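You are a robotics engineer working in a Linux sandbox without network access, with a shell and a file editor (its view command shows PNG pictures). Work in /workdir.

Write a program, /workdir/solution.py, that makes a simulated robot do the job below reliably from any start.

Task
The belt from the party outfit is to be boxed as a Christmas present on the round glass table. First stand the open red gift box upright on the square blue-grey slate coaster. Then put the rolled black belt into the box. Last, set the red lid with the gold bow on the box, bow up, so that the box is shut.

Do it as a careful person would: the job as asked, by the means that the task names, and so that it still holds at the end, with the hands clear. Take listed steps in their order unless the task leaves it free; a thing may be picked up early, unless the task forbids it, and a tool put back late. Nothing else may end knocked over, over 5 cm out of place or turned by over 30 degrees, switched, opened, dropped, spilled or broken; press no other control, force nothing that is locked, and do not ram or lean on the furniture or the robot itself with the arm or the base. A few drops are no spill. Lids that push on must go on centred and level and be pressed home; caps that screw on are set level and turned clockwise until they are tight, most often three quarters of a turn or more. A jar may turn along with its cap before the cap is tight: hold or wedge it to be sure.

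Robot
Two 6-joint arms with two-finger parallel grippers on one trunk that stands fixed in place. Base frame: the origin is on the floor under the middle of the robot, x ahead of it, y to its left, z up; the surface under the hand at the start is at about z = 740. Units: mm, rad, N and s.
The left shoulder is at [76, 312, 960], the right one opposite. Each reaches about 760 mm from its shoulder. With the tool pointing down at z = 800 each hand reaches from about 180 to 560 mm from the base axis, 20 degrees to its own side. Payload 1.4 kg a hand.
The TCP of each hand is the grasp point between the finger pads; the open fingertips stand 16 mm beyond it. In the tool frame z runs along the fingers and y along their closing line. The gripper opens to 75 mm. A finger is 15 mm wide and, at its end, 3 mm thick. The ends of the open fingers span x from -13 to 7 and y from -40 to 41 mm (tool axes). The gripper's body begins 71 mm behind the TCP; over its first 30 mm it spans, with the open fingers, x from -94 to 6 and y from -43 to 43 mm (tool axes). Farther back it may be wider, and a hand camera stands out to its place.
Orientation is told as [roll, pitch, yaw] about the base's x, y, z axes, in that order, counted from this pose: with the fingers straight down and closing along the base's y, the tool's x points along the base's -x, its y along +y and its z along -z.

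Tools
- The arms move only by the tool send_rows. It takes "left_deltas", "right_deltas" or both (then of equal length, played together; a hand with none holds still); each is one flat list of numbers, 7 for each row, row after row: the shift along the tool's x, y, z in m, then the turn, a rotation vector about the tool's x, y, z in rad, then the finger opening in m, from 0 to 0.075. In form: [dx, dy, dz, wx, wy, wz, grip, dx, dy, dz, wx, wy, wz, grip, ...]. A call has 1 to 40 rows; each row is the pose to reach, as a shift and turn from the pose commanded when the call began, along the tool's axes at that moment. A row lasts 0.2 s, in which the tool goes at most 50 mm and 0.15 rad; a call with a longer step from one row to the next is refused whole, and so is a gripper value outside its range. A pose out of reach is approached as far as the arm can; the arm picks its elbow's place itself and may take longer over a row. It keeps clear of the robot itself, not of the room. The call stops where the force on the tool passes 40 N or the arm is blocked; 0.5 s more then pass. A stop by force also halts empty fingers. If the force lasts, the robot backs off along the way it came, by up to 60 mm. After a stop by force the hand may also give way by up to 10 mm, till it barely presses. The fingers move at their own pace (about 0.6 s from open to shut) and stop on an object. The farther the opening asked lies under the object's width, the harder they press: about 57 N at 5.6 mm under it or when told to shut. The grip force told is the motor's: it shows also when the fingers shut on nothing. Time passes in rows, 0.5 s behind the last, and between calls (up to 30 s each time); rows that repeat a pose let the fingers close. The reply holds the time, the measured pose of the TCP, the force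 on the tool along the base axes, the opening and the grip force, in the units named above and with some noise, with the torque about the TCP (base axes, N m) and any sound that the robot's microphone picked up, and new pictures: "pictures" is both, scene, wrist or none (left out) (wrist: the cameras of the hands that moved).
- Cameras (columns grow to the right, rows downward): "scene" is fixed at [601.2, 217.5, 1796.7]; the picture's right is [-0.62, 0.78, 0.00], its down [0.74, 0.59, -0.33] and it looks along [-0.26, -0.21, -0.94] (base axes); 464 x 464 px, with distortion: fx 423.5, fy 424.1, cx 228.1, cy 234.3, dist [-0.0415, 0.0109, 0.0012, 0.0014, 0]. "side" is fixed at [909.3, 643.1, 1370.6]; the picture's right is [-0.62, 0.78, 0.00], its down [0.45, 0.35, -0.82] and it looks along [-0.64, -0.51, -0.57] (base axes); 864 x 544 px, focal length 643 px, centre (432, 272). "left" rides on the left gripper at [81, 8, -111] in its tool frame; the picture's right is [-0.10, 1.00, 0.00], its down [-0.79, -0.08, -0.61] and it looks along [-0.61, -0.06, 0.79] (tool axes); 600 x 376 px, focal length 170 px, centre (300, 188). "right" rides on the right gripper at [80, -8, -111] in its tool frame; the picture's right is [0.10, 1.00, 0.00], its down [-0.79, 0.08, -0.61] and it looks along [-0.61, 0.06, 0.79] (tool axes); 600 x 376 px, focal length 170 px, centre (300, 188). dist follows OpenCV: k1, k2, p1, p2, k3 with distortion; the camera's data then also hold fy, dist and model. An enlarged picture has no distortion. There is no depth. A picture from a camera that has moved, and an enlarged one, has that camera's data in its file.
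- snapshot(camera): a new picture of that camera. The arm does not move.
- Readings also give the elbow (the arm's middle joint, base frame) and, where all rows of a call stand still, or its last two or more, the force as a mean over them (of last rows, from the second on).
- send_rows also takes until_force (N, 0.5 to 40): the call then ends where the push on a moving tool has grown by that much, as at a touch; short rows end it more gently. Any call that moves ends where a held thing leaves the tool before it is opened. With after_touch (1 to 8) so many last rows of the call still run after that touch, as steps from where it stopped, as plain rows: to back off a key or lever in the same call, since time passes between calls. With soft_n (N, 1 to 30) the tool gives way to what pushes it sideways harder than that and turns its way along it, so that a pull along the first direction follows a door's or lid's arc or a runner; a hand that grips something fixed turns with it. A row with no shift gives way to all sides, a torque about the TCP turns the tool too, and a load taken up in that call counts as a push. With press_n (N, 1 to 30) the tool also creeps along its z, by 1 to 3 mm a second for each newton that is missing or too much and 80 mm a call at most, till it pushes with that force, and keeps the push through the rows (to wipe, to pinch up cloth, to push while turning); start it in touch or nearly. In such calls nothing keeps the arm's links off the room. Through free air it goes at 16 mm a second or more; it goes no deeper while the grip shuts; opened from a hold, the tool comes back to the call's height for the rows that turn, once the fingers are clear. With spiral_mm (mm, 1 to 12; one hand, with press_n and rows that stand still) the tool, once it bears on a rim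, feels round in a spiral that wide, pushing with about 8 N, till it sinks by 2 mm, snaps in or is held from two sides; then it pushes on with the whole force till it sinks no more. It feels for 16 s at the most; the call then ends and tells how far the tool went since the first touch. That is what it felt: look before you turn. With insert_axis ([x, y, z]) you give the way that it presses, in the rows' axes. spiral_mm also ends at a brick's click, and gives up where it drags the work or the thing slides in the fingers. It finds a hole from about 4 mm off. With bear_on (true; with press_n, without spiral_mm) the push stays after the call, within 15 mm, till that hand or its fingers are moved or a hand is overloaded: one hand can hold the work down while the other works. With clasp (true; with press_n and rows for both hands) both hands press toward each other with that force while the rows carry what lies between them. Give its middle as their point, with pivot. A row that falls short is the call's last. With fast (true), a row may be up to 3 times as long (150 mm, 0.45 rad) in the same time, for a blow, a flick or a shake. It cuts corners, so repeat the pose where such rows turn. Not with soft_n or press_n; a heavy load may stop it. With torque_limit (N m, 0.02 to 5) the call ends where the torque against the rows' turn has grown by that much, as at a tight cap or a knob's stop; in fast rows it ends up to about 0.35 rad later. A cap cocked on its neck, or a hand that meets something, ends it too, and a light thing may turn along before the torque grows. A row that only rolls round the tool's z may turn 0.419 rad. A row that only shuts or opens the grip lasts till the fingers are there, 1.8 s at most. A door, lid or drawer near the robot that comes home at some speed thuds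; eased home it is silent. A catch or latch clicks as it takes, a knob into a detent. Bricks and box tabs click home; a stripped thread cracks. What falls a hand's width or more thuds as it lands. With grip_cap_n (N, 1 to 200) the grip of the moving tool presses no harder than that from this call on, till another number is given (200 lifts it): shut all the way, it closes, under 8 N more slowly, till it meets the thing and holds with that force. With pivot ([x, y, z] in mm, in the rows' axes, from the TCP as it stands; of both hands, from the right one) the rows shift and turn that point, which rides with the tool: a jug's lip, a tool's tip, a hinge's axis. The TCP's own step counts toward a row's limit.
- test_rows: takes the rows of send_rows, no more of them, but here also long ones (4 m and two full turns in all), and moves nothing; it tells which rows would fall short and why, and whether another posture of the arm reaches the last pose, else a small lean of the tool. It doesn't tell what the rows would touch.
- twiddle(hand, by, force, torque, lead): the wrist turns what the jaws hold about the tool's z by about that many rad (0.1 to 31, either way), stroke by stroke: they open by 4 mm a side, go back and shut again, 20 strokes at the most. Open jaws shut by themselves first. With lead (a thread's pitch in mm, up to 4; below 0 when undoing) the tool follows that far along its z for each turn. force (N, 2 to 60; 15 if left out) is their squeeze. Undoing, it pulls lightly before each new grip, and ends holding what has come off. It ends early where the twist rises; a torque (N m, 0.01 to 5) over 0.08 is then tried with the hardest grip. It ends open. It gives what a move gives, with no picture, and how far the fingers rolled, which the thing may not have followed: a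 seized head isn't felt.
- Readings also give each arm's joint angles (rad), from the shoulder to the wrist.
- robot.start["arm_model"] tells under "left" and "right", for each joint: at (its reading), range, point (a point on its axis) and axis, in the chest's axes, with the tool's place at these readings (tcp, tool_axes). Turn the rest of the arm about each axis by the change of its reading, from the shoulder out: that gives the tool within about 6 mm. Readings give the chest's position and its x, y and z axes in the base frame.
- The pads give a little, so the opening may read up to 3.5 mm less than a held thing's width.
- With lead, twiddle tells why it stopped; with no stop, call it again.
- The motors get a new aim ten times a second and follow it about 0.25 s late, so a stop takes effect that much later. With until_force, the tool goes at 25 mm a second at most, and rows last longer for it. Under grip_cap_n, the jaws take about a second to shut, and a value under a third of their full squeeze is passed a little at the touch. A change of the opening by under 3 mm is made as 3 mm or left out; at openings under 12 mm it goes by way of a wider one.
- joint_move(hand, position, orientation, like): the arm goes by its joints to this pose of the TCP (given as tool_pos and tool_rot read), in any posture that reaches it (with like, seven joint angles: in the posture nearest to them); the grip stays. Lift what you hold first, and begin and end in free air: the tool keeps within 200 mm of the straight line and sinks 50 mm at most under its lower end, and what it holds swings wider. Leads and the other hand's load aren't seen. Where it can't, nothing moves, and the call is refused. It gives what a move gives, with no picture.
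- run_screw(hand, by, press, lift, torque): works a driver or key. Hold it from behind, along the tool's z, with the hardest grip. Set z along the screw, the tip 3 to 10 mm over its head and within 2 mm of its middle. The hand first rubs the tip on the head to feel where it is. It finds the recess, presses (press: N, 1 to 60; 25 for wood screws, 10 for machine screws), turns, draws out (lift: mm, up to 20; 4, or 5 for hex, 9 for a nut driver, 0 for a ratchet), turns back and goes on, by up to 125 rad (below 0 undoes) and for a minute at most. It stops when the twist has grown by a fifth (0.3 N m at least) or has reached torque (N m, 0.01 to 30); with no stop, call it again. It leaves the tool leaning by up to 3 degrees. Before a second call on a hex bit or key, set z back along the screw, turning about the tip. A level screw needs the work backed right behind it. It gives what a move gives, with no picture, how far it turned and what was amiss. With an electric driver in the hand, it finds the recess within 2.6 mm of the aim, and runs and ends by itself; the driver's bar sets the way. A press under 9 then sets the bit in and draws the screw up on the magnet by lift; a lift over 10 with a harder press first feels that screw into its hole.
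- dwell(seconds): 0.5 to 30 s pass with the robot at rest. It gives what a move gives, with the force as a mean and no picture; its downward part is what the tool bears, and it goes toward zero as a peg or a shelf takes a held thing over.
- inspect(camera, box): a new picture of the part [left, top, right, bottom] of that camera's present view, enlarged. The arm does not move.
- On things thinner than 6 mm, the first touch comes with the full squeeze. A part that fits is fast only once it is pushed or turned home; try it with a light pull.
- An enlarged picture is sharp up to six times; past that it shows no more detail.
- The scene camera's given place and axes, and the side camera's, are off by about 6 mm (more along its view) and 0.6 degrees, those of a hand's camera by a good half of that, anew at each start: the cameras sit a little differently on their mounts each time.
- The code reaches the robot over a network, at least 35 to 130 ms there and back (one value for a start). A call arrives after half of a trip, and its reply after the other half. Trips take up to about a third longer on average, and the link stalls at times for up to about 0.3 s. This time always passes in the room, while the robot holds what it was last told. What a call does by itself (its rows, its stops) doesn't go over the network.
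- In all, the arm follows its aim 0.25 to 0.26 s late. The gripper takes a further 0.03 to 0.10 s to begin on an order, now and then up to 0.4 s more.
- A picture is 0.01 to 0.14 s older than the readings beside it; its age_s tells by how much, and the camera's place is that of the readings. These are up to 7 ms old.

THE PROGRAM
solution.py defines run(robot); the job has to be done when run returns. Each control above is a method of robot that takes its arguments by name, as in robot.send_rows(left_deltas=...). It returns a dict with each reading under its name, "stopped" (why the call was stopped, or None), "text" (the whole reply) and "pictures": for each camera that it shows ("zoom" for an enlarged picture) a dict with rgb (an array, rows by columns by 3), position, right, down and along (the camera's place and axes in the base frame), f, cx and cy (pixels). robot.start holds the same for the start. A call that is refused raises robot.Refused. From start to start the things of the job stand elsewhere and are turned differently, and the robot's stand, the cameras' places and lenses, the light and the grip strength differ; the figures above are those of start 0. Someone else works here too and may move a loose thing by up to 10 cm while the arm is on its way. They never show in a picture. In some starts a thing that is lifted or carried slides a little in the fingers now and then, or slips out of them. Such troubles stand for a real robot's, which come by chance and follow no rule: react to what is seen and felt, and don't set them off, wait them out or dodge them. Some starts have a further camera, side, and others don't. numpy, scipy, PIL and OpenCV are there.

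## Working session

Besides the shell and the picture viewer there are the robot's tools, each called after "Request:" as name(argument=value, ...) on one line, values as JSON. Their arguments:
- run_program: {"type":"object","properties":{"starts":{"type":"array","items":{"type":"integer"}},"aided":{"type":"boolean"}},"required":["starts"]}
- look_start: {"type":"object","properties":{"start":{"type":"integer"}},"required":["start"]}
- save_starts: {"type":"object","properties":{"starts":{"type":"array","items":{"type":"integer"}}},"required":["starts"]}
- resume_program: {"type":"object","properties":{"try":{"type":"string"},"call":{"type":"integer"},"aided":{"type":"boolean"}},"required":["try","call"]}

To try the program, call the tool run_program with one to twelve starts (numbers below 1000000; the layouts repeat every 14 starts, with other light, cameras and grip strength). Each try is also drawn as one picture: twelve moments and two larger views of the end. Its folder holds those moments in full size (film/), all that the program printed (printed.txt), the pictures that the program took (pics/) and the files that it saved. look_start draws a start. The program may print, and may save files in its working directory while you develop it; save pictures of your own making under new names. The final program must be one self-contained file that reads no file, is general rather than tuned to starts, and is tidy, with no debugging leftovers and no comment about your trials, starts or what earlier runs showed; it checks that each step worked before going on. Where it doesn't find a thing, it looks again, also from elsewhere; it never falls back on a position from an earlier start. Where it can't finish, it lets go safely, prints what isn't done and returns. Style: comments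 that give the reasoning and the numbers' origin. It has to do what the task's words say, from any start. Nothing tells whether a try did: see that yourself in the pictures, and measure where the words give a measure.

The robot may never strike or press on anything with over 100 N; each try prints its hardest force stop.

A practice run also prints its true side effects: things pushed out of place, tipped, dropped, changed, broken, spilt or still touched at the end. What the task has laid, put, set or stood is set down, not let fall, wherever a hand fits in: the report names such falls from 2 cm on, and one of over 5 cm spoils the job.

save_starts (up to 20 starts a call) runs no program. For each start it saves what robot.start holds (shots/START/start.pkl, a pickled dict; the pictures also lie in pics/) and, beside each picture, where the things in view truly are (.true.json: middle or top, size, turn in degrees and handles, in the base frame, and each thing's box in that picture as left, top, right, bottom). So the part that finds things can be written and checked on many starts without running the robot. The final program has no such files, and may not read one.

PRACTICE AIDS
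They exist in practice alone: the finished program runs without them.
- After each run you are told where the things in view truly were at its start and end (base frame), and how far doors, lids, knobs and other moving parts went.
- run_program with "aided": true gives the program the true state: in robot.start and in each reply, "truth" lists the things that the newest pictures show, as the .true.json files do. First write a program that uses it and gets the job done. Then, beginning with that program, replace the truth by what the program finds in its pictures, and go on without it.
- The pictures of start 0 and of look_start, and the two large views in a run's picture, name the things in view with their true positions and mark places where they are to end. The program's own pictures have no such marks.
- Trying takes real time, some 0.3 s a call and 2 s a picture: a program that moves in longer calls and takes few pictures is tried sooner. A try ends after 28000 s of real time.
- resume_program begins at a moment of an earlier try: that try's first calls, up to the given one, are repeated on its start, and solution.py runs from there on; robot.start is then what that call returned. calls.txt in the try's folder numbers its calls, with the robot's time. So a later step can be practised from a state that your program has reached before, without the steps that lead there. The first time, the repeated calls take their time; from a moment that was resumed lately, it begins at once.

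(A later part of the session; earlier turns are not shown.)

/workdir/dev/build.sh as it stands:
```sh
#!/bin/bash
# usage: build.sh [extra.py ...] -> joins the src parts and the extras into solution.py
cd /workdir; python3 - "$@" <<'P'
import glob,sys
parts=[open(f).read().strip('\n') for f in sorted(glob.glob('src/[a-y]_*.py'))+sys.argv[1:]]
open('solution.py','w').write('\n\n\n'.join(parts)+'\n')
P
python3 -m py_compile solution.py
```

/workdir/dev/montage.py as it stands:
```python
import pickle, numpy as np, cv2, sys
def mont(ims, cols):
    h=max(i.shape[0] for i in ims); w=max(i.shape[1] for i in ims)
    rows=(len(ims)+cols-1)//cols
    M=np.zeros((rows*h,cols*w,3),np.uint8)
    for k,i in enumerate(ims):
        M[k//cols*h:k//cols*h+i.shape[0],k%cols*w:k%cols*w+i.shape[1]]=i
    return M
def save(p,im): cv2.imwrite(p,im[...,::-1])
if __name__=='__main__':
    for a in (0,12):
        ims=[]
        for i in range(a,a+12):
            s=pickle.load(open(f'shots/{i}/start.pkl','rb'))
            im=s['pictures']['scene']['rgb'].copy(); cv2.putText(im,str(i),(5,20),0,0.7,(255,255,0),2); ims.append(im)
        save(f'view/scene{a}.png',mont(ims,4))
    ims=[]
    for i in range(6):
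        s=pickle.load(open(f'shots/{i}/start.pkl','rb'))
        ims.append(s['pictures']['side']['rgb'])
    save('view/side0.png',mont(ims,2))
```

Request:
run_program(starts=[72,73,74,75,76,77,78,79,80,81,82,83])

```text
start 72: the program ran to its end; ended at 185 s after 148 calls; force stops 0; side effects: none; picture: runs/034_start72/film.png
truly, at the start (base frame, mm): gift box middle [580.0, 236.0, 788.0], turned 127.0 degrees; slate coaster middle [463.0, 52.0, 742.0], turned 61.0 degrees; rolled belt middle [467.0, -235.0, 759.0], turned -113.0 degrees; gift box top [580.0, 236.0, 744.0], turned 127.0 degrees; gift box lid middle [701.0, -30.0, 766.0], turned -139.0 degrees
truly, at the end (base frame, mm): gift box middle [462.0, 49.0, 793.0], turned 133.0 degrees; slate coaster middle [463.0, 52.0, 742.0], turned 61.0 degrees; rolled belt middle [466.0, 52.0, 767.0], turned -10.0 degrees; gift box top [462.0, 49.0, 748.0], turned 133.0 degrees; gift box lid middle [463.0, 50.0, 841.0], turned -137.0 degrees
Done: the belt is in the shut box, which stands on the coaster.

start 73: the program ran to its end; ended at 195 s after 150 calls; force stops 0; side effects: none; picture: runs/034_start73/film.png
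truly, at the start (base frame, mm): gift box middle [456.0, 216.0, 788.0], turned 112.0 degrees; slate coaster middle [301.0, -16.0, 742.0], turned 33.0 degrees; rolled belt middle [416.0, -244.0, 759.0], turned 72.0 degrees; gift box top [456.0, 216.0, 744.0], turned 112.0 degrees; gift box lid middle [641.0, -91.0, 766.0], turned 110.0 degrees
truly, at the end (base frame, mm): gift box middle [303.0, -16.0, 793.0], turned 140.0 degrees; slate coaster middle [301.0, -16.0, 742.0], turned 34.0 degrees; rolled belt middle [307.0, -12.0, 767.0], turned 91.0 degrees; gift box top [303.0, -16.0, 748.0], turned 140.0 degrees; gift box lid middle [304.0, -16.0, 841.0], turned 50.0 degrees
Setback: the box is not where it was.
Done: the belt is in the shut box, which stands on the coaster.

start 74: the program ran to its end; ended at 193 s after 140 calls; force stops 0; side effects: none; picture: runs/034_start74/film.png
truly, at the start (base frame, mm): gift box middle [500.0, 133.0, 788.0], turned -152.0 degrees; slate coaster middle [339.0, 179.0, 742.0], turned 36.0 degrees; rolled belt middle [319.0, -250.0, 759.0], turned -101.0 degrees; gift box top [500.0, 133.0, 744.0], turned -152.0 degrees; gift box lid middle [554.0, -98.0, 766.0], turned 101.0 degrees
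truly, at the end (base frame, mm): gift box middle [338.0, 181.0, 793.0], turned 150.0 degrees; slate coaster middle [339.0, 179.0, 742.0], turned 36.0 degrees; rolled belt middle [341.0, 183.0, 767.0], turned 9.0 degrees; gift box top [338.0, 181.0, 748.0], turned 150.0 degrees; gift box lid middle [338.0, 181.0, 841.0], turned 60.0 degrees
Done: the belt is in the shut box, which stands on the coaster.

start 75: the program ran to its end; ended at 179 s after 140 calls; force stops 0; side effects: none; picture: runs/034_start75/film.png
truly, at the start (base frame, mm): gift box middle [560.0, 175.0, 788.0], turned 89.0 degrees; slate coaster middle [419.0, 77.0, 742.0], turned -86.0 degrees; rolled belt middle [419.0, -248.0, 759.0], turned -164.0 degrees; gift box top [560.0, 175.0, 744.0], turned 89.0 degrees; gift box lid middle [574.0, -32.0, 766.0], turned 45.0 degrees
truly, at the end (base frame, mm): gift box middle [422.0, 80.0, 793.0], turned 47.0 degrees; slate coaster middle [419.0, 77.0, 742.0], turned -86.0 degrees; rolled belt middle [417.0, 69.0, 767.0], turned -90.0 degrees; gift box top [422.0, 80.0, 748.0], turned 47.0 degrees; gift box lid middle [423.0, 81.0, 841.0], turned 47.0 degrees
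Done: the belt is in the shut box, which stands on the coaster.

start 76: the program ran to its end; ended at 166 s after 132 calls; force stops 0; side effects: none; picture: runs/034_start76/film.png
truly, at the start (base frame, mm): gift box middle [479.0, 196.0, 788.0], turned 126.0 degrees; slate coaster middle [354.0, -11.0, 742.0], turned 106.0 degrees; rolled belt middle [294.0, -220.0, 759.0], turned -7.0 degrees; gift box top [479.0, 196.0, 744.0], turned 126.0 degrees; gift box lid middle [567.0, -147.0, 766.0], turned -173.0 degrees
truly, at the end (base frame, mm): gift box middle [353.0, -7.0, 793.0], turned 46.0 degrees; slate coaster middle [354.0, -11.0, 742.0], turned 106.0 degrees; rolled belt middle [358.0, -5.0, 767.0], turned -7.0 degrees; gift box top [353.0, -7.0, 748.0], turned 46.0 degrees; gift box lid middle [353.0, -7.0, 841.0], turned -134.0 degrees
Done: the belt is in the shut box, which stands on the coaster.

start 77: the program ran to its end; ended at 166 s after 134 calls; force stops 0; side effects: none; picture: runs/034_start77/film.png
truly, at the start (base frame, mm): gift box middle [531.0, 282.0, 788.0], turned -20.0 degrees; slate coaster middle [354.0, 168.0, 742.0], turned -102.0 degrees; rolled belt middle [421.0, -210.0, 759.0], turned -172.0 degrees; gift box top [531.0, 282.0, 744.0], turned -20.0 degrees; gift box lid middle [624.0, 31.0, 766.0], turned -180.0 degrees
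truly, at the end (base frame, mm): gift box middle [354.0, 170.0, 793.0], turned -34.0 degrees; slate coaster middle [354.0, 168.0, 742.0], turned -102.0 degrees; rolled belt middle [352.0, 157.0, 767.0], turned -80.0 degrees; gift box top [354.0, 170.0, 748.0], turned -34.0 degrees; gift box lid middle [355.0, 169.0, 841.0], turned 146.0 degrees
Done: the belt is in the shut box, which stands on the coaster.

start 78: the program ran to its end; ended at 250 s after 194 calls; force stops 0; side effects: none; picture: runs/034_start78/film.png
truly, at the start (base frame, mm): gift box middle [682.0, 201.0, 788.0], turned -56.0 degrees; slate coaster middle [383.0, 243.0, 742.0], turned 55.0 degrees; rolled belt middle [427.0, -121.0, 759.0], turned -125.0 degrees; gift box top [682.0, 201.0, 744.0], turned -56.0 degrees; gift box lid middle [654.0, -1.0, 766.0], turned -172.0 degrees
truly, at the end (base frame, mm): gift box middle [388.0, 249.0, 793.0], turned 59.0 degrees; slate coaster middle [383.0, 243.0, 742.0], turned 55.0 degrees; rolled belt middle [388.0, 245.0, 767.0], turned -77.0 degrees; gift box top [388.0, 249.0, 748.0], turned 59.0 degrees; gift box lid middle [389.0, 249.0, 841.0], turned -121.0 degrees
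Setback: the box is not where it was.
Setback: the left arm was stopped (stopped in row 25 (left hand): the held thing left the tool; the commanded pose is now the measured one).
Done: the belt is in the shut box, which stands on the coaster.

start 79: the program ran to its end; ended at 182 s after 140 calls; force stops 0; side effects: none; picture: runs/034_start79/film.png
truly, at the start (base frame, mm): gift box middle [533.0, 193.0, 788.0], turned -1.0 degrees; slate coaster middle [325.0, 185.0, 742.0], turned 168.0 degrees; rolled belt middle [330.0, -200.0, 759.0], turned 152.0 degrees; gift box top [533.0, 193.0, 744.0], turned -1.0 degrees; gift box lid middle [578.0, -28.0, 766.0], turned -52.0 degrees
truly, at the end (base frame, mm): gift box middle [326.0, 186.0, 793.0], turned -27.0 degrees; slate coaster middle [325.0, 185.0, 742.0], turned 168.0 degrees; rolled belt middle [325.0, 182.0, 767.0], turned -75.0 degrees; gift box top [326.0, 186.0, 748.0], turned -27.0 degrees; gift box lid middle [326.0, 187.0, 841.0], turned -117.0 degrees
Done: the belt is in the shut box, which stands on the coaster.

start 80: the program ran to its end; ended at 195 s after 144 calls; force stops 0; side effects: none; picture: runs/034_start80/film.png
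truly, at the start (base frame, mm): gift box middle [612.0, 170.0, 788.0], turned 56.0 degrees; slate coaster middle [416.0, 126.0, 742.0], turned 0.0 degrees; rolled belt middle [378.0, -206.0, 759.0], turned -47.0 degrees; gift box top [612.0, 170.0, 744.0], turned 56.0 degrees; gift box lid middle [727.0, -45.0, 766.0], turned -148.0 degrees
truly, at the end (base frame, mm): gift box middle [413.0, 122.0, 793.0], turned 51.0 degrees; slate coaster middle [416.0, 126.0, 742.0], turned 0.0 degrees; rolled belt middle [406.0, 114.0, 767.0], turned -85.0 degrees; gift box top [413.0, 122.0, 748.0], turned 51.0 degrees; gift box lid middle [414.0, 123.0, 841.0], turned -129.0 degrees
Done: the belt is in the shut box, which stands on the coaster.

start 81: the program ran to its end; ended at 175 s after 141 calls; force stops 0; side effects: none; picture: runs/034_start81/film.png
truly, at the start (base frame, mm): gift box middle [548.0, 157.0, 788.0], turned -104.0 degrees; slate coaster middle [359.0, 209.0, 742.0], turned 102.0 degrees; rolled belt middle [379.0, -110.0, 759.0], turned -152.0 degrees; gift box top [548.0, 157.0, 744.0], turned -104.0 degrees; gift box lid middle [564.0, -37.0, 766.0], turned 174.0 degrees
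truly, at the end (base frame, mm): gift box middle [360.0, 215.0, 793.0], turned -118.0 degrees; slate coaster middle [359.0, 209.0, 742.0], turned 102.0 degrees; rolled belt middle [364.0, 209.0, 767.0], turned -78.0 degrees; gift box top [360.0, 215.0, 748.0], turned -118.0 degrees; gift box lid middle [360.0, 215.0, 841.0], turned -117.0 degrees
Done: the belt is in the shut box, which stands on the coaster.

start 82: the program ran to its end; ended at 196 s after 151 calls; force stops 0; side effects: none; picture: runs/034_start82/film.png
truly, at the start (base frame, mm): gift box middle [695.0, 159.0, 788.0], turned -29.0 degrees; slate coaster middle [386.0, 128.0, 742.0], turned -21.0 degrees; rolled belt middle [321.0, -220.0, 759.0], turned 89.0 degrees; gift box top [695.0, 159.0, 744.0], turned -29.0 degrees; gift box lid middle [525.0, -152.0, 766.0], turned -86.0 degrees
truly, at the end (base frame, mm): gift box middle [388.0, 129.0, 793.0], turned -38.0 degrees; slate coaster middle [386.0, 128.0, 742.0], turned -21.0 degrees; rolled belt middle [388.0, 130.0, 767.0], turned 93.0 degrees; gift box top [388.0, 129.0, 748.0], turned -38.0 degrees; gift box lid middle [389.0, 130.0, 841.0], turned -128.0 degrees
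Setback: the belt is not where it was.
Done: the belt is in the shut box, which stands on the coaster.

start 83: the program ran to its end; ended at 220 s after 168 calls; force stops 0; side effects: none; picture: runs/034_start83/film.png
truly, at the start (base frame, mm): gift box middle [675.0, 183.0, 788.0], turned -84.0 degrees; slate coaster middle [461.0, 133.0, 742.0], turned 21.0 degrees; rolled belt middle [417.0, -225.0, 759.0], turned 85.0 degrees; gift box top [675.0, 183.0, 744.0], turned -84.0 degrees; gift box lid middle [576.0, -214.0, 766.0], turned -136.0 degrees
truly, at the end (base frame, mm): gift box middle [463.0, 132.0, 793.0], turned -133.0 degrees; slate coaster middle [461.0, 133.0, 742.0], turned 21.0 degrees; rolled belt middle [466.0, 130.0, 767.0], turned -2.0 degrees; gift box top [463.0, 132.0, 748.0], turned -133.0 degrees; gift box lid middle [464.0, 133.0, 841.0], turned -133.0 degrees
Done: the belt is in the shut box, which stands on the coaster.
```

View /workdir/runs/034_start78/film.png

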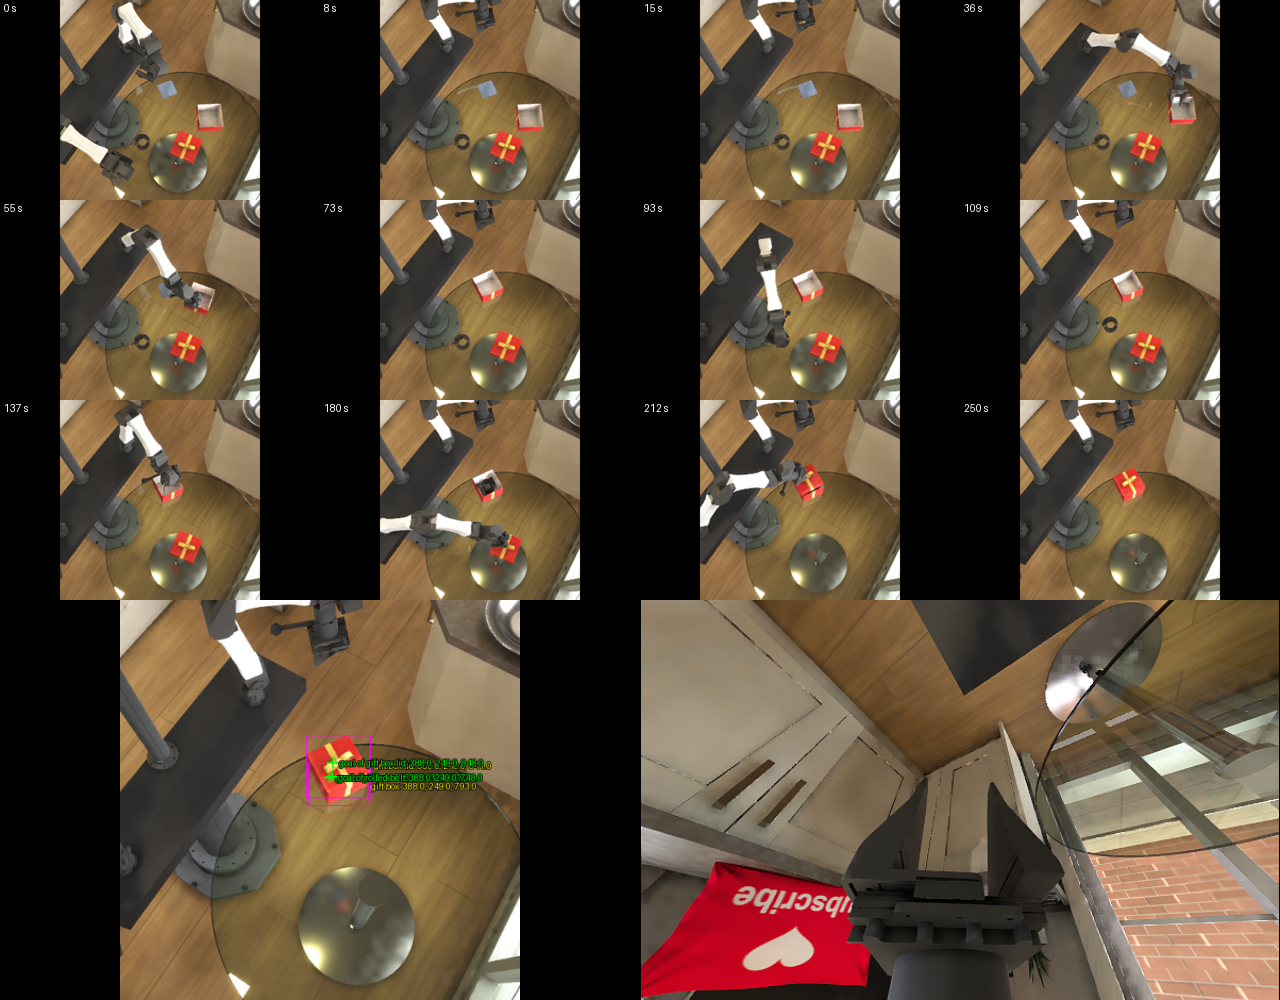

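```bash
cd /workdir && ls runs/034_start78 runs/034_start78/film; cat runs/034_start78/printed.txt; grep -n -i -E "stop|thud|sound" runs/034_start78/calls.txt | head; sed -n 1,70p runs/034_start78/calls.txt | cut -c1-160
```

```text
runs/034_start78:
calls.txt
film
film.png
pics
printed.txt
solution.py

runs/034_start78/film:
00_0s.png
01_8s.png
02_15s.png
03_36s.png
04_55s.png
05_73s.png
06_93s.png
07_109s.png
08_137s.png
09_180s.png
10_212s.png
11_250s.png
Setback: the box is not where it was.
Setback: the left arm was stopped (stopped in row 25 (left hand): the held thing left the tool; the commanded pose is now the measured one).
Done: the belt is in the shut box, which stands on the coaster.
1 2.8 s send_rows
2 5.4 s send_rows
3 6.3 s send_rows
4 6.4 s inspect
5 7.4 s send_rows
6 7.5 s inspect
7 7.5 s snapshot
8 8.0 s inspect
9 8.2 s snapshot
10 9.5 s inspect
11 9.6 s snapshot
12 9.8 s inspect
13 10.0 s snapshot
14 14.3 s inspect
15 14.5 s inspect
16 14.8 s inspect
17 14.9 s inspect
18 15.0 s inspect
19 20.7 s send_rows
20 20.7 s snapshot
21 21.2 s inspect
22 22.7 s send_rows
23 27.1 s send_rows
24 27.2 s inspect
25 27.4 s inspect
26 27.5 s snapshot
27 28.9 s inspect
28 29.1 s inspect
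29 29.2 s inspect
30 36.1 s send_rows
31 36.1 s snapshot
32 36.3 s inspect
33 37.6 s send_rows
34 37.6 s snapshot
35 37.9 s inspect
36 39.7 s send_rows
37 39.8 s snapshot
38 39.9 s inspect
39 40.8 s send_rows
40 41.6 s send_rows
41 43.6 s send_rows
42 44.6 s send_rows
43 44.6 s inspect
44 46.4 s send_rows
45 47.6 s send_rows
46 47.6 s inspect
47 54.7 s send_rows
48 54.7 s inspect
49 59.5 s send_rows
50 59.6 s inspect
51 59.7 s inspect
52 59.7 s inspect
53 61.0 s send_rows
54 61.9 s send_rows
55 62.7 s send_rows
56 63.4 s send_rows
57 63.5 s inspect
58 63.5 s inspect
59 65.8 s send_rows
60 66.8 s send_rows
61 68.7 s send_rows
62 68.8 s snapshot
63 69.8 s send_rows
64 73.4 s send_rows
65 73.4 s inspect
66 73.6 s inspect
67 73.8 s inspect
68 81.7 s send_rows
69 81.8 s snapshot
70 81.9 s inspect
```

```bash
cd /workdir && sed -n 88,150p runs/034_start78/calls.txt | tr '\n' ';'; echo; ls runs/034_start78/pics | grep png | tr '\n' ' '; cat dev/sh.py
```

```text
88 108.3 s inspect;89 108.5 s inspect;90 108.5 s snapshot;91 108.6 s inspect;92 108.8 s inspect;93 115.6 s send_rows;94 115.6 s snapshot;95 115.8 s inspect;96 117.6 s send_rows;97 117.6 s snapshot;98 117.9 s inspect;99 118.8 s send_rows;100 120.8 s send_rows;101 126.3 s send_rows;102 126.4 s inspect;103 128.2 s send_rows;104 129.2 s send_rows;105 129.2 s inspect;106 136.5 s send_rows;107 136.6 s inspect;108 136.7 s snapshot;109 137.4 s inspect;110 138.5 s send_rows;111 139.5 s send_rows;112 140.2 s send_rows;113 141.0 s send_rows;114 141.0 s inspect;115 141.2 s snapshot;116 141.7 s inspect;117 144.5 s send_rows;118 145.2 s send_rows;119 146.0 s send_rows;120 146.8 s send_rows;121 146.8 s inspect;122 146.9 s snapshot;123 147.1 s inspect;124 150.6 s send_rows;125 151.9 s send_rows;126 153.9 s send_rows;127 153.9 s snapshot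;128 157.5 s send_rows;129 160.6 s send_rows;130 160.6 s inspect;131 160.8 s inspect;132 161.0 s inspect;133 169.8 s send_rows;134 169.9 s snapshot;135 170.0 s inspect;136 172.3 s send_rows;137 172.4 s snapshot;138 172.6 s inspect;139 173.6 s send_rows;140 174.3 s send_rows;141 176.5 s send_rows;142 177.7 s send_rows;143 177.7 s inspect;144 179.5 s send_rows;145 180.3 s send_rows;146 180.4 s inspect;147 187.2 s send_rows;148 187.3 s inspect;149 187.4 s inspect;150 187.5 s inspect;
000_left.png 000_right.png 000_scene.png 000_side.png 005_zoom.png 007_zoom.png 008_scene.png 009_zoom.png 010_scene.png 011_zoom.png 012_scene.png 013_zoom.png 014_scene.png 015_zoom.png 016_zoom.png 017_zoom.png 018_zoom.png 019_zoom.png 023_left.png 024_zoom.png 028_zoom.png 029_zoom.png 030_scene.png 031_zoom.png 032_zoom.png 033_zoom.png 036_left.png 037_zoom.png 039_left.png 040_zoom.png 042_left.png 043_zoom.png 049_zoom.png 053_zoom.png 056_zoom.png 058_zoom.png 059_zoom.png 060_zoom.png 066_zoom.png 067_zoom.png 072_left.png 076_zoom.png 077_zoom.png 078_zoom.png 081_left.png 082_zoom.png 084_left.png 085_zoom.png 092_zoom.png 096_zoom.png 103_zoom.png 104_zoom.png 105_zoom.png 106_scene.png 107_zoom.png 108_zoom.png 111_left.png 112_zoom.png 114_left.png 115_zoom.png 120_zoom.png 123_zoom.png 126_zoom.png 127_left.png 128_zoom.png 133_zoom.png 134_left.png 135_zoom.png 141_zoom.png 142_left.png 143_zoom.png 148_left.png 151_zoom.png 152_zoom.png 153_zoom.png 156_right.png 157_zoom.png 159_right.png 160_zoom.png 165_zoom.png 169_zoom.png 171_zoom.png 172_zoom.png 173_zoom.png 179_zoom.png 180_zoom.png 185_zoom.png 186_zoom.png 192_zoom.png 194_zoom.png 195_zoom.png 196_zoom.png 200_zoom.png 201_zoom.png 203_zoom.png 204_zoom.png 211_zoom.png 214_right.png 218_zoom.png 220_left.png 221_zoom.png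 import sys,os; sys.path.insert(0,'/workdir/dev')
from montage import *
ims=[]
for f in sys.argv[2:]:
    i=cv2.imread(f)[...,::-1].copy(); cv2.putText(i,os.path.basename(f)[:-4],(4,14),0,0.5,(0,255,0),1); ims.append(i)
save('/workdir/view/z.png',mont(ims,int(sys.argv[1])))
```

```bash
cd /workdir && sed -n 68,90p runs/034_start78/calls.txt | tr '\n' ';'; echo; echo; sed -n 150,194p runs/034_start78/calls.txt | tr '\n' ';'; cd runs/034_start78/pics; python3 /workdir/dev/sh.py 4 126_zoom.png 133_zoom.png 141_zoom.png 142_left.png 143_zoom.png 148_left.png 153_zoom.png 221_zoom.png
```

```text
68 81.7 s send_rows;69 81.8 s snapshot;70 81.9 s inspect;71 83.9 s send_rows;72 84.0 s snapshot;73 84.1 s inspect;74 85.1 s send_rows;75 86.1 s send_rows;76 86.9 s send_rows;77 89.4 s send_rows;78 90.9 s send_rows;79 91.0 s inspect;80 92.8 s send_rows;81 93.8 s send_rows;82 94.0 s inspect;83 100.2 s send_rows;84 101.0 s joint_move;85 103.5 s send_rows;86 108.1 s send_rows;87 108.1 s inspect;88 108.3 s inspect;89 108.5 s inspect;90 108.5 s snapshot;

150 187.5 s inspect;151 188.9 s send_rows;152 189.8 s send_rows;153 191.0 s send_rows;154 191.9 s send_rows;155 192.0 s inspect;156 192.0 s inspect;157 192.9 s send_rows;158 193.7 s send_rows;159 194.4 s send_rows;160 195.2 s send_rows;161 195.2 s inspect;162 195.3 s inspect;163 199.0 s send_rows;164 200.7 s send_rows;165 205.7 s send_rows;166 208.0 s send_rows;167 208.2 s inspect;168 210.8 s send_rows;169 210.8 s inspect;170 210.9 s inspect;171 211.0 s inspect;172 212.2 s send_rows;173 213.2 s send_rows;174 213.3 s inspect;175 213.3 s inspect;176 214.2 s send_rows;177 214.2 s inspect;178 214.3 s inspect;179 218.0 s send_rows;180 219.9 s send_rows;181 224.9 s send_rows;182 226.1 s send_rows;183 227.9 s send_rows;184 228.0 s inspect;185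 229.2 s send_rows;186 231.1 s send_rows;187 231.2 s snapshot;188 232.4 s send_rows;189 239.2 s send_rows;190 239.3 s inspect;191 245.2 s send_rows;192 245.2 s snapshot;193 245.4 s inspect;194 250.1 s send_rows;
```

View /workdir/view/z.png

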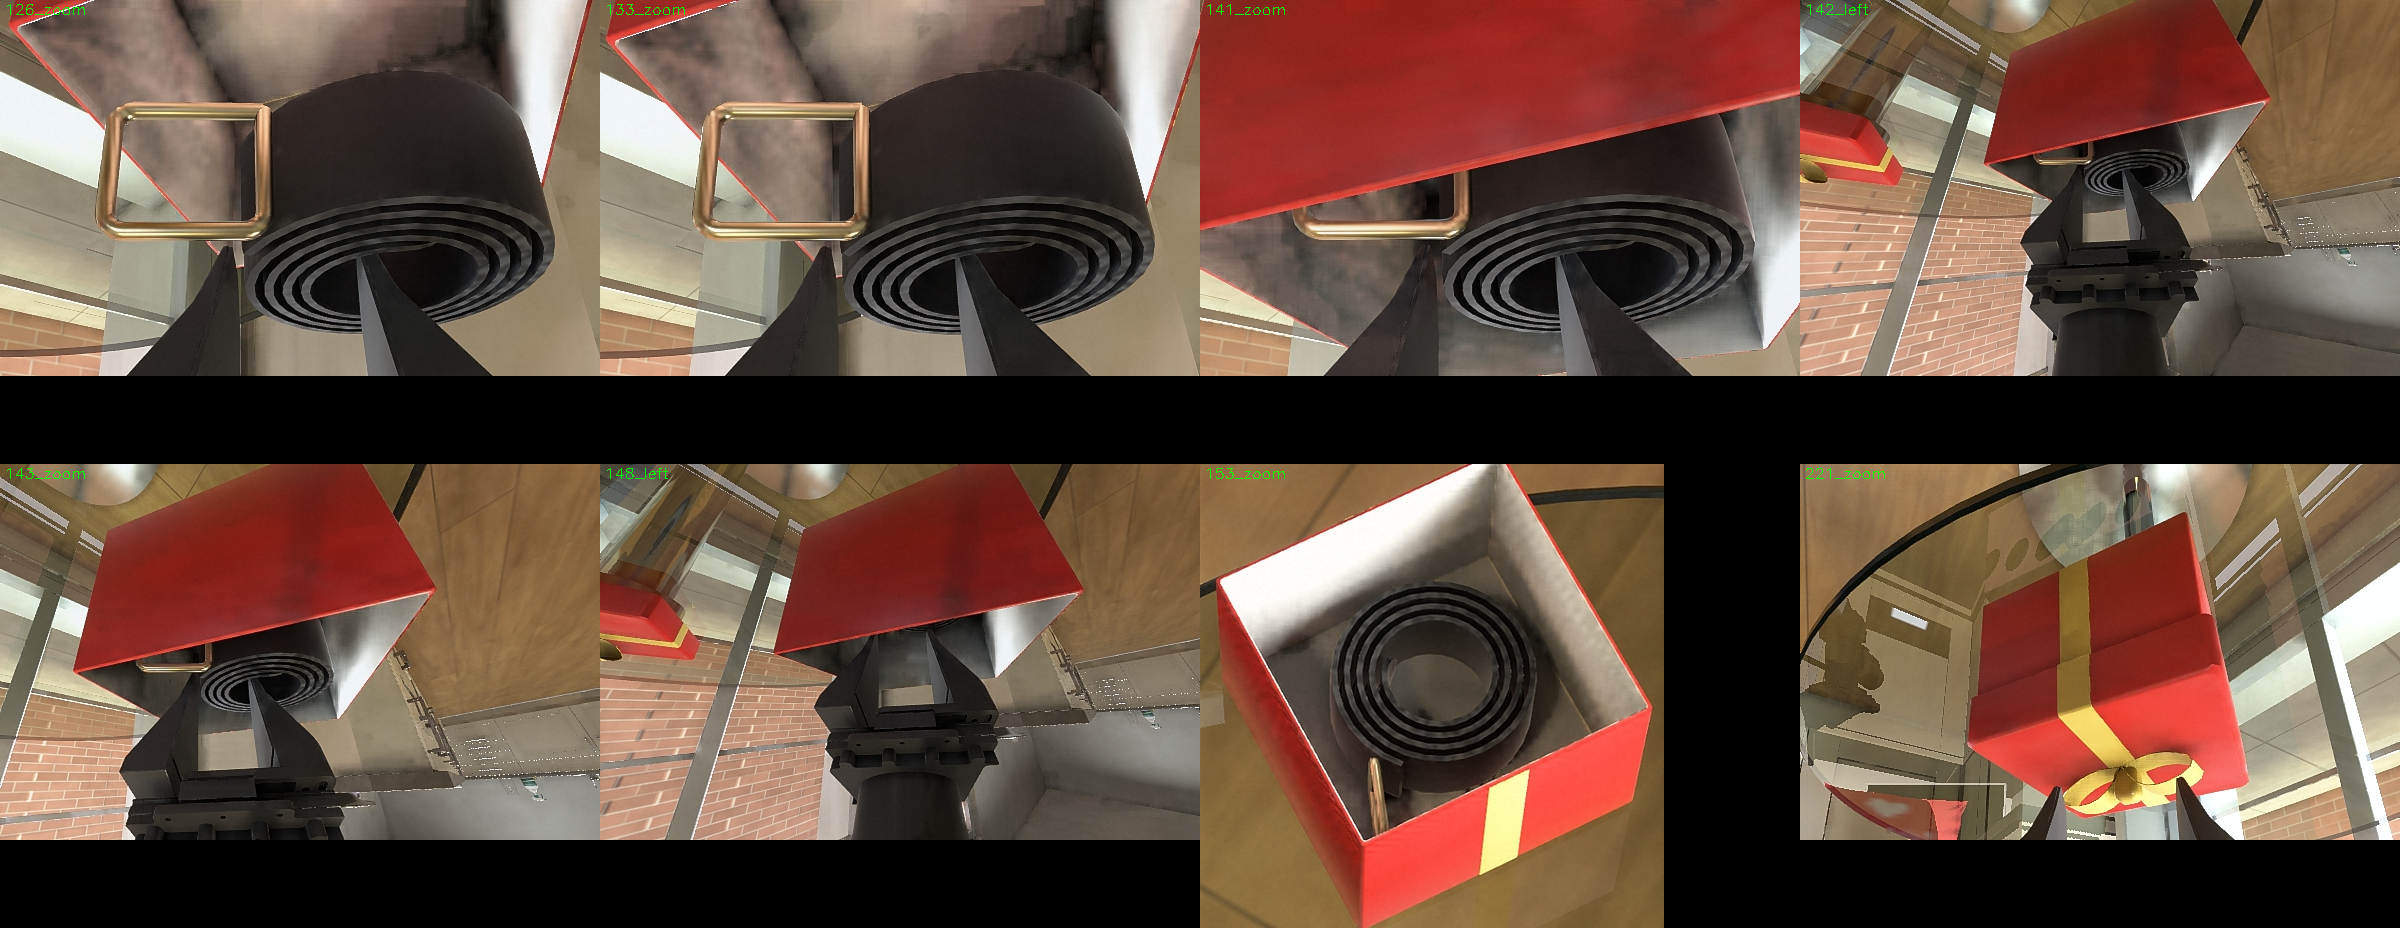

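```bash
cd /workdir && grep -n -i -E "\bstarts?\b|trial|tried|earlier|debug|TODO" solution.py
```

```text
8:step that isn't done is tried. If something goes wrong, the load is put back and the loop goes
118:# Link lengths of robot.start["arm_model"]. Joint angles are counted here alike for both
129:    def __init__(self, name, start):
130:        model = start["arm_model"][name]
131:        self.base = np.array(start["chest position"]) + [*model["point"][0][:2], 0.0]
190:        self.chain = Chain(name, robot.start)
192:        self.note(robot.start)
672:def fit_best(views, things, loose, reaches, judge, movers, starts):
673:    """Tries `fit` from one start after the other, till `judge` gives a good share, and keeps
674:    the best. A start is a motion of the movers. The last try searches only narrowly, which
676:    firsts, tried = [(m, m.T) for members, _ in loose for m in members], []
677:    for motion, widths in chain(zip(starts, repeat(reaches)), [(pose(), reaches[-3:])]):
683:        tried.append((judge(), [(m, m.T) for m, _ in firsts]))
686:    for m, T in max(tried, key=lambda t: t[0])[1]:
692:    """A start for a fit: the motion of the members that lays the red things' outlines on
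725:    """Starts for a fit, as a spiral also fits one turn off, though only half as well: no shift,
1050:        # The thing itself is tried 6 mm lower, as the fingertips are meant to come close to the lid.
1078:def route(hand, start, end, balls, obstacles):
1079:    """Poses from start to end, as low as the obstacles allow, or None. The wrist goes round
1086:    (a, A), (b, B) = polar(start), polar(end)
1087:    steps = np.linspace(0, 1, 3 + int(max(gap(start, end)[0], 200 * abs(a[3] - b[3])) / 15))
1088:    spacing, lifts = max(gap(start, end)[0], 60) / len(steps), np.arange(0, 200, 10.0)
1089:    least = min(0.02, hand.margin(start), hand.margin(end)) - 0.02
1236:        self.lenses = {name: View(picture) for name, picture in robot.start["pictures"].items()}
1296:        tried, others = [], [t for t in self.others() if t.kind != kind]
1299:            tried.append(thing)
1300:            if len(tried) > 1 and max(t.seen(view) for t in tried) > 0.85:
1302:        thing = max(tried, key=lambda t: t.seen(view), default=None)
1380:        starts = map(inv, belt_shifts(close, target, 24, 12)) if target.kind == "belt" else [pose()]
1382:                 lambda: target.seen(close), riders + [close], starts)
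1397:        starts = (jog([view], things, [thing], *search) for search in searches[:3 if slide else 1])
1399:            starts = belt_shifts(view, thing, 9, 9 + slide / 4)
1402:                 lambda: thing.seen(view) - np.dot(gap(before, thing.T), [0.005, 1.0]), [thing], starts)
1498:            start, end = raised(thing.T @ move.take, 25), raised(move.seat @ move.hold, RISE[kind])
1499:            if route(move.hand, start, end, balls, others + FIXTURES):
```

```bash
cd /workdir && cp solution.py /tmp/sol_034.py && python3 - <<'E'
import re
def sub(f,a,b):
    s=open(f).read(); assert a in s,(f,a); open(f,'w').write(s.replace(a,b))
f='src/e_fit.py'
sub(f,'judge, movers, starts):','judge, movers, seeds):')
sub(f,'from one start after the other','from one seed after the other')
sub(f,'A start is a motion','A seed is a motion')
sub(f,'zip(starts, repeat','zip(seeds, repeat')
sub(f,'"""A start for a fit','"""A seed for a fit')
sub(f,'"""Starts for a fit','"""Seeds for a fit')
f='src/i_room.py'
s=open(f).read(); s=re.sub(r'\bstarts\b','seeds',s); open(f,'w').write(s)
E
dev/build.sh; diff /tmp/sol_034.py solution.py; python3 -m pyflakes solution.py 2>&1 | head; awk 'length>120' solution.py | wc -l; grep -n -E "open\(|pickle|imread|imwrite|truth" solution.py; md5sum solution.py
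```

```text
672,674c672,674
< def fit_best(views, things, loose, reaches, judge, movers, starts):
<     """Tries `fit` from one start after the other, till `judge` gives a good share, and keeps
<     the best. A start is a motion of the movers. The last try searches only narrowly, which
---
> def fit_best(views, things, loose, reaches, judge, movers, seeds):
>     """Tries `fit` from one seed after the other, till `judge` gives a good share, and keeps
>     the best. A seed is a motion of the movers. The last try searches only narrowly, which
677c677
<     for motion, widths in chain(zip(starts, repeat(reaches)), [(pose(), reaches[-3:])]):
---
>     for motion, widths in chain(zip(seeds, repeat(reaches)), [(pose(), reaches[-3:])]):
692c692
<     """A start for a fit: the motion of the members that lays the red things' outlines on
---
>     """A seed for a fit: the motion of the members that lays the red things' outlines on
725c725
<     """Starts for a fit, as a spiral also fits one turn off, though only half as well: no shift,
---
>     """Seeds for a fit, as a spiral also fits one turn off, though only half as well: no shift,
1380c1380
<         starts = map(inv, belt_shifts(close, target, 24, 12)) if target.kind == "belt" else [pose()]
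---
>         seeds = map(inv, belt_shifts(close, target, 24, 12)) if target.kind == "belt" else [pose()]
1382c1382
<                  lambda: target.seen(close), riders + [close], starts)
---
>                  lambda: target.seen(close), riders + [close], seeds)
1397c1397
<         starts = (jog([view], things, [thing], *search) for search in searches[:3 if slide else 1])
---
>         seeds = (jog([view], things, [thing], *search) for search in searches[:3 if slide else 1])
1399c1399
<             starts = belt_shifts(view, thing, 9, 9 + slide / 4)
---
>             seeds = belt_shifts(view, thing, 9, 9 + slide / 4)
1402c1402
<                  lambda: thing.seen(view) - np.dot(gap(before, thing.T), [0.005, 1.0]), [thing], starts)
---
>                  lambda: thing.seen(view) - np.dot(gap(before, thing.T), [0.005, 1.0]), [thing], seeds)
python3.13: No module named pyflakes
0
91b96c95ca6d3fcd495c337965f3eee5  solution.py
```

Request:
run_program(starts=[84,85,86,87,88,89,90,91,92,93,94,95])

```text
start 84: the program ran to its end; ended at 175 s after 138 calls; force stops 0; side effects: none; picture: runs/035_start84/film.png
truly, at the start (base frame, mm): gift box middle [577.0, 167.0, 788.0], turned -95.0 degrees; slate coaster middle [418.0, 142.0, 742.0], turned -42.0 degrees; rolled belt middle [326.0, -240.0, 759.0], turned -99.0 degrees; gift box top [577.0, 167.0, 744.0], turned -95.0 degrees; gift box lid middle [517.0, -132.0, 766.0], turned 68.0 degrees
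truly, at the end (base frame, mm): gift box middle [416.0, 143.0, 793.0], turned -129.0 degrees; slate coaster middle [418.0, 142.0, 742.0], turned -42.0 degrees; rolled belt middle [413.0, 134.0, 767.0], turned -84.0 degrees; gift box top [416.0, 143.0, 748.0], turned -129.0 degrees; gift box lid middle [416.0, 144.0, 841.0], turned 51.0 degrees
Done: the belt is in the shut box, which stands on the coaster.

start 85: the program ran to its end; ended at 175 s after 137 calls; force stops 0; side effects: none; picture: runs/035_start85/film.png
truly, at the start (base frame, mm): gift box middle [549.0, 232.0, 788.0], turned 158.0 degrees; slate coaster middle [361.0, 90.0, 742.0], turned 49.0 degrees; rolled belt middle [428.0, -119.0, 759.0], turned 116.0 degrees; gift box top [549.0, 232.0, 744.0], turned 158.0 degrees; gift box lid middle [631.0, -112.0, 766.0], turned -24.0 degrees
truly, at the end (base frame, mm): gift box middle [360.0, 93.0, 793.0], turned 143.0 degrees; slate coaster middle [361.0, 90.0, 742.0], turned 49.0 degrees; rolled belt middle [362.0, 96.0, 767.0], turned 100.0 degrees; gift box top [360.0, 93.0, 748.0], turned 143.0 degrees; gift box lid middle [361.0, 94.0, 841.0], turned 53.0 degrees
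Done: the belt is in the shut box, which stands on the coaster.

start 86: the program ran to its end; ended at 202 s after 148 calls; force stops 0; side effects: none; picture: runs/035_start86/film.png
truly, at the start (base frame, mm): gift box middle [580.0, 236.0, 788.0], turned 127.0 degrees; slate coaster middle [463.0, 52.0, 742.0], turned 61.0 degrees; rolled belt middle [467.0, -235.0, 759.0], turned -113.0 degrees; gift box top [580.0, 236.0, 744.0], turned 127.0 degrees; gift box lid middle [701.0, -30.0, 766.0], turned -139.0 degrees
truly, at the end (base frame, mm): gift box middle [462.0, 51.0, 793.0], turned 131.0 degrees; slate coaster middle [463.0, 52.0, 742.0], turned 60.0 degrees; rolled belt middle [465.0, 50.0, 767.0], turned -9.0 degrees; gift box top [462.0, 51.0, 748.0], turned 131.0 degrees; gift box lid middle [463.0, 52.0, 841.0], turned -139.0 degrees
Done: the belt is in the shut box, which stands on the coaster.

start 87: the program ran to its end; ended at 190 s after 150 calls; force stops 0; side effects: none; picture: runs/035_start87/film.png
truly, at the start (base frame, mm): gift box middle [456.0, 216.0, 788.0], turned 112.0 degrees; slate coaster middle [301.0, -16.0, 742.0], turned 33.0 degrees; rolled belt middle [416.0, -244.0, 759.0], turned 72.0 degrees; gift box top [456.0, 216.0, 744.0], turned 112.0 degrees; gift box lid middle [641.0, -91.0, 766.0], turned 110.0 degrees
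truly, at the end (base frame, mm): gift box middle [303.0, -16.0, 793.0], turned 51.0 degrees; slate coaster middle [301.0, -16.0, 742.0], turned 33.0 degrees; rolled belt middle [308.0, -9.0, 767.0], turned 92.0 degrees; gift box top [303.0, -16.0, 748.0], turned 51.0 degrees; gift box lid middle [303.0, -15.0, 841.0], turned 51.0 degrees
Setback: the belt is not where it was.
Done: the belt is in the shut box, which stands on the coaster.

start 88: the program ran to its end; ended at 260 s after 192 calls; force stops 0; side effects: none; picture: runs/035_start88/film.png
truly, at the start (base frame, mm): gift box middle [500.0, 133.0, 788.0], turned -152.0 degrees; slate coaster middle [339.0, 179.0, 742.0], turned 36.0 degrees; rolled belt middle [319.0, -250.0, 759.0], turned -101.0 degrees; gift box top [500.0, 133.0, 744.0], turned -152.0 degrees; gift box lid middle [554.0, -98.0, 766.0], turned 101.0 degrees
truly, at the end (base frame, mm): gift box middle [332.0, 166.0, 793.0], turned 152.0 degrees; slate coaster middle [339.0, 179.0, 742.0], turned 36.0 degrees; rolled belt middle [335.0, 166.0, 767.0], turned 12.0 degrees; gift box top [332.0, 166.0, 748.0], turned 152.0 degrees; gift box lid middle [333.0, 166.0, 841.0], turned -28.0 degrees
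Setback: the lid or the box is not where it should be.
Setback while letting go: the right arm does not reach that far.
Setback while letting go: the right arm does not reach that far.
Done: the belt is in the shut box, which stands on the coaster.

start 89: the program ran to its end; ended at 181 s after 136 calls; force stops 0; side effects: none; picture: runs/035_start89/film.png
truly, at the start (base frame, mm): gift box middle [560.0, 175.0, 788.0], turned 89.0 degrees; slate coaster middle [419.0, 77.0, 742.0], turned -86.0 degrees; rolled belt middle [419.0, -248.0, 759.0], turned -164.0 degrees; gift box top [560.0, 175.0, 744.0], turned 89.0 degrees; gift box lid middle [574.0, -32.0, 766.0], turned 45.0 degrees
truly, at the end (base frame, mm): gift box middle [421.0, 80.0, 793.0], turned 45.0 degrees; slate coaster middle [419.0, 77.0, 742.0], turned -86.0 degrees; rolled belt middle [418.0, 74.0, 767.0], turned -91.0 degrees; gift box lid middle [422.0, 81.0, 841.0], turned 45.0 degrees
Done: the belt is in the shut box, which stands on the coaster.

start 90: the program ran to its end; ended at 184 s after 143 calls; force stops 0; side effects: none; picture: runs/035_start90/film.png
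truly, at the start (base frame, mm): gift box middle [479.0, 196.0, 788.0], turned 126.0 degrees; slate coaster middle [354.0, -11.0, 742.0], turned 106.0 degrees; rolled belt middle [294.0, -220.0, 759.0], turned -7.0 degrees; gift box top [479.0, 196.0, 744.0], turned 126.0 degrees; gift box lid middle [567.0, -147.0, 766.0], turned -173.0 degrees
truly, at the end (base frame, mm): gift box middle [353.0, -10.0, 793.0], turned 46.0 degrees; slate coaster middle [354.0, -11.0, 742.0], turned 106.0 degrees; rolled belt middle [356.0, -11.0, 767.0], turned -5.0 degrees; gift box top [353.0, -10.0, 748.0], turned 46.0 degrees; gift box lid middle [354.0, -9.0, 841.0], turned -134.0 degrees
Setback: the belt is not where it was.
Done: the belt is in the shut box, which stands on the coaster.

start 91: the program ran to its end; ended at 206 s after 154 calls; force stops 0; side effects: none; picture: runs/035_start91/film.png
truly, at the start (base frame, mm): gift box middle [531.0, 282.0, 788.0], turned -20.0 degrees; slate coaster middle [354.0, 168.0, 742.0], turned -102.0 degrees; rolled belt middle [421.0, -210.0, 759.0], turned -172.0 degrees; gift box top [531.0, 282.0, 744.0], turned -20.0 degrees; gift box lid middle [624.0, 31.0, 766.0], turned -180.0 degrees
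truly, at the end (base frame, mm): gift box middle [352.0, 172.0, 793.0], turned -123.0 degrees; slate coaster middle [354.0, 168.0, 742.0], turned -102.0 degrees; rolled belt middle [350.0, 162.0, 767.0], turned -79.0 degrees; gift box top [352.0, 172.0, 748.0], turned -123.0 degrees; gift box lid middle [353.0, 172.0, 841.0], turned 147.0 degrees
Setback: the box is not where it was.
Done: the belt is in the shut box, which stands on the coaster.

start 92: the program ran to its end; ended at 183 s after 139 calls; force stops 0; side effects: none; picture: runs/035_start92/film.png
truly, at the start (base frame, mm): gift box middle [682.0, 201.0, 788.0], turned -56.0 degrees; slate coaster middle [383.0, 243.0, 742.0], turned 55.0 degrees; rolled belt middle [427.0, -121.0, 759.0], turned -125.0 degrees; gift box top [682.0, 201.0, 744.0], turned -56.0 degrees; gift box lid middle [654.0, -1.0, 766.0], turned -172.0 degrees
truly, at the end (base frame, mm): gift box middle [384.0, 245.0, 793.0], turned -31.0 degrees; slate coaster middle [383.0, 243.0, 742.0], turned 55.0 degrees; rolled belt middle [389.0, 249.0, 767.0], turned 7.0 degrees; gift box top [384.0, 245.0, 748.0], turned -31.0 degrees; gift box lid middle [384.0, 246.0, 841.0], turned -121.0 degrees
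Done: the belt is in the shut box, which stands on the coaster.

start 93: the program ran to its end; ended at 210 s after 149 calls; force stops 0; side effects: none; picture: runs/035_start93/film.png
truly, at the start (base frame, mm): gift box middle [533.0, 193.0, 788.0], turned -1.0 degrees; slate coaster middle [325.0, 185.0, 742.0], turned 168.0 degrees; rolled belt middle [330.0, -200.0, 759.0], turned 152.0 degrees; gift box top [533.0, 193.0, 744.0], turned -1.0 degrees; gift box lid middle [578.0, -28.0, 766.0], turned -52.0 degrees
truly, at the end (base frame, mm): gift box middle [328.0, 185.0, 793.0], turned 152.0 degrees; slate coaster middle [325.0, 185.0, 742.0], turned 168.0 degrees; rolled belt middle [326.0, 184.0, 767.0], turned -74.0 degrees; gift box top [328.0, 185.0, 748.0], turned 152.0 degrees; gift box lid middle [328.0, 186.0, 841.0], turned -118.0 degrees
Setback: the box is not where it was.
Done: the belt is in the shut box, which stands on the coaster.

start 94: the program ran to its end; ended at 203 s after 151 calls; force stops 0; side effects: none; picture: runs/035_start94/film.png
truly, at the start (base frame, mm): gift box middle [612.0, 170.0, 788.0], turned 56.0 degrees; slate coaster middle [416.0, 126.0, 742.0], turned 0.0 degrees; rolled belt middle [378.0, -206.0, 759.0], turned -47.0 degrees; gift box top [612.0, 170.0, 744.0], turned 56.0 degrees; gift box lid middle [727.0, -45.0, 766.0], turned -148.0 degrees
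truly, at the end (base frame, mm): gift box middle [413.0, 121.0, 793.0], turned 50.0 degrees; slate coaster middle [416.0, 126.0, 742.0], turned 0.0 degrees; rolled belt middle [414.0, 121.0, 767.0], turned 0.0 degrees; gift box top [413.0, 121.0, 748.0], turned 50.0 degrees; gift box lid middle [414.0, 121.0, 841.0], turned -130.0 degrees
Setback: the belt is not where it was.
Done: the belt is in the shut box, which stands on the coaster.

start 95: the program ran to its end; ended at 185 s after 145 calls; force stops 0; side effects: none; picture: runs/035_start95/film.png
truly, at the start (base frame, mm): gift box middle [548.0, 157.0, 788.0], turned -104.0 degrees; slate coaster middle [359.0, 209.0, 742.0], turned 102.0 degrees; rolled belt middle [379.0, -110.0, 759.0], turned -152.0 degrees; gift box top [548.0, 157.0, 744.0], turned -104.0 degrees; gift box lid middle [564.0, -37.0, 766.0], turned 174.0 degrees
truly, at the end (base frame, mm): gift box middle [360.0, 214.0, 793.0], turned -120.0 degrees; slate coaster middle [359.0, 209.0, 742.0], turned 102.0 degrees; rolled belt middle [364.0, 208.0, 767.0], turned -79.0 degrees; gift box top [360.0, 214.0, 748.0], turned -120.0 degrees; gift box lid middle [361.0, 215.0, 841.0], turned -120.0 degrees
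Done: the belt is in the shut box, which stands on the coaster.
```

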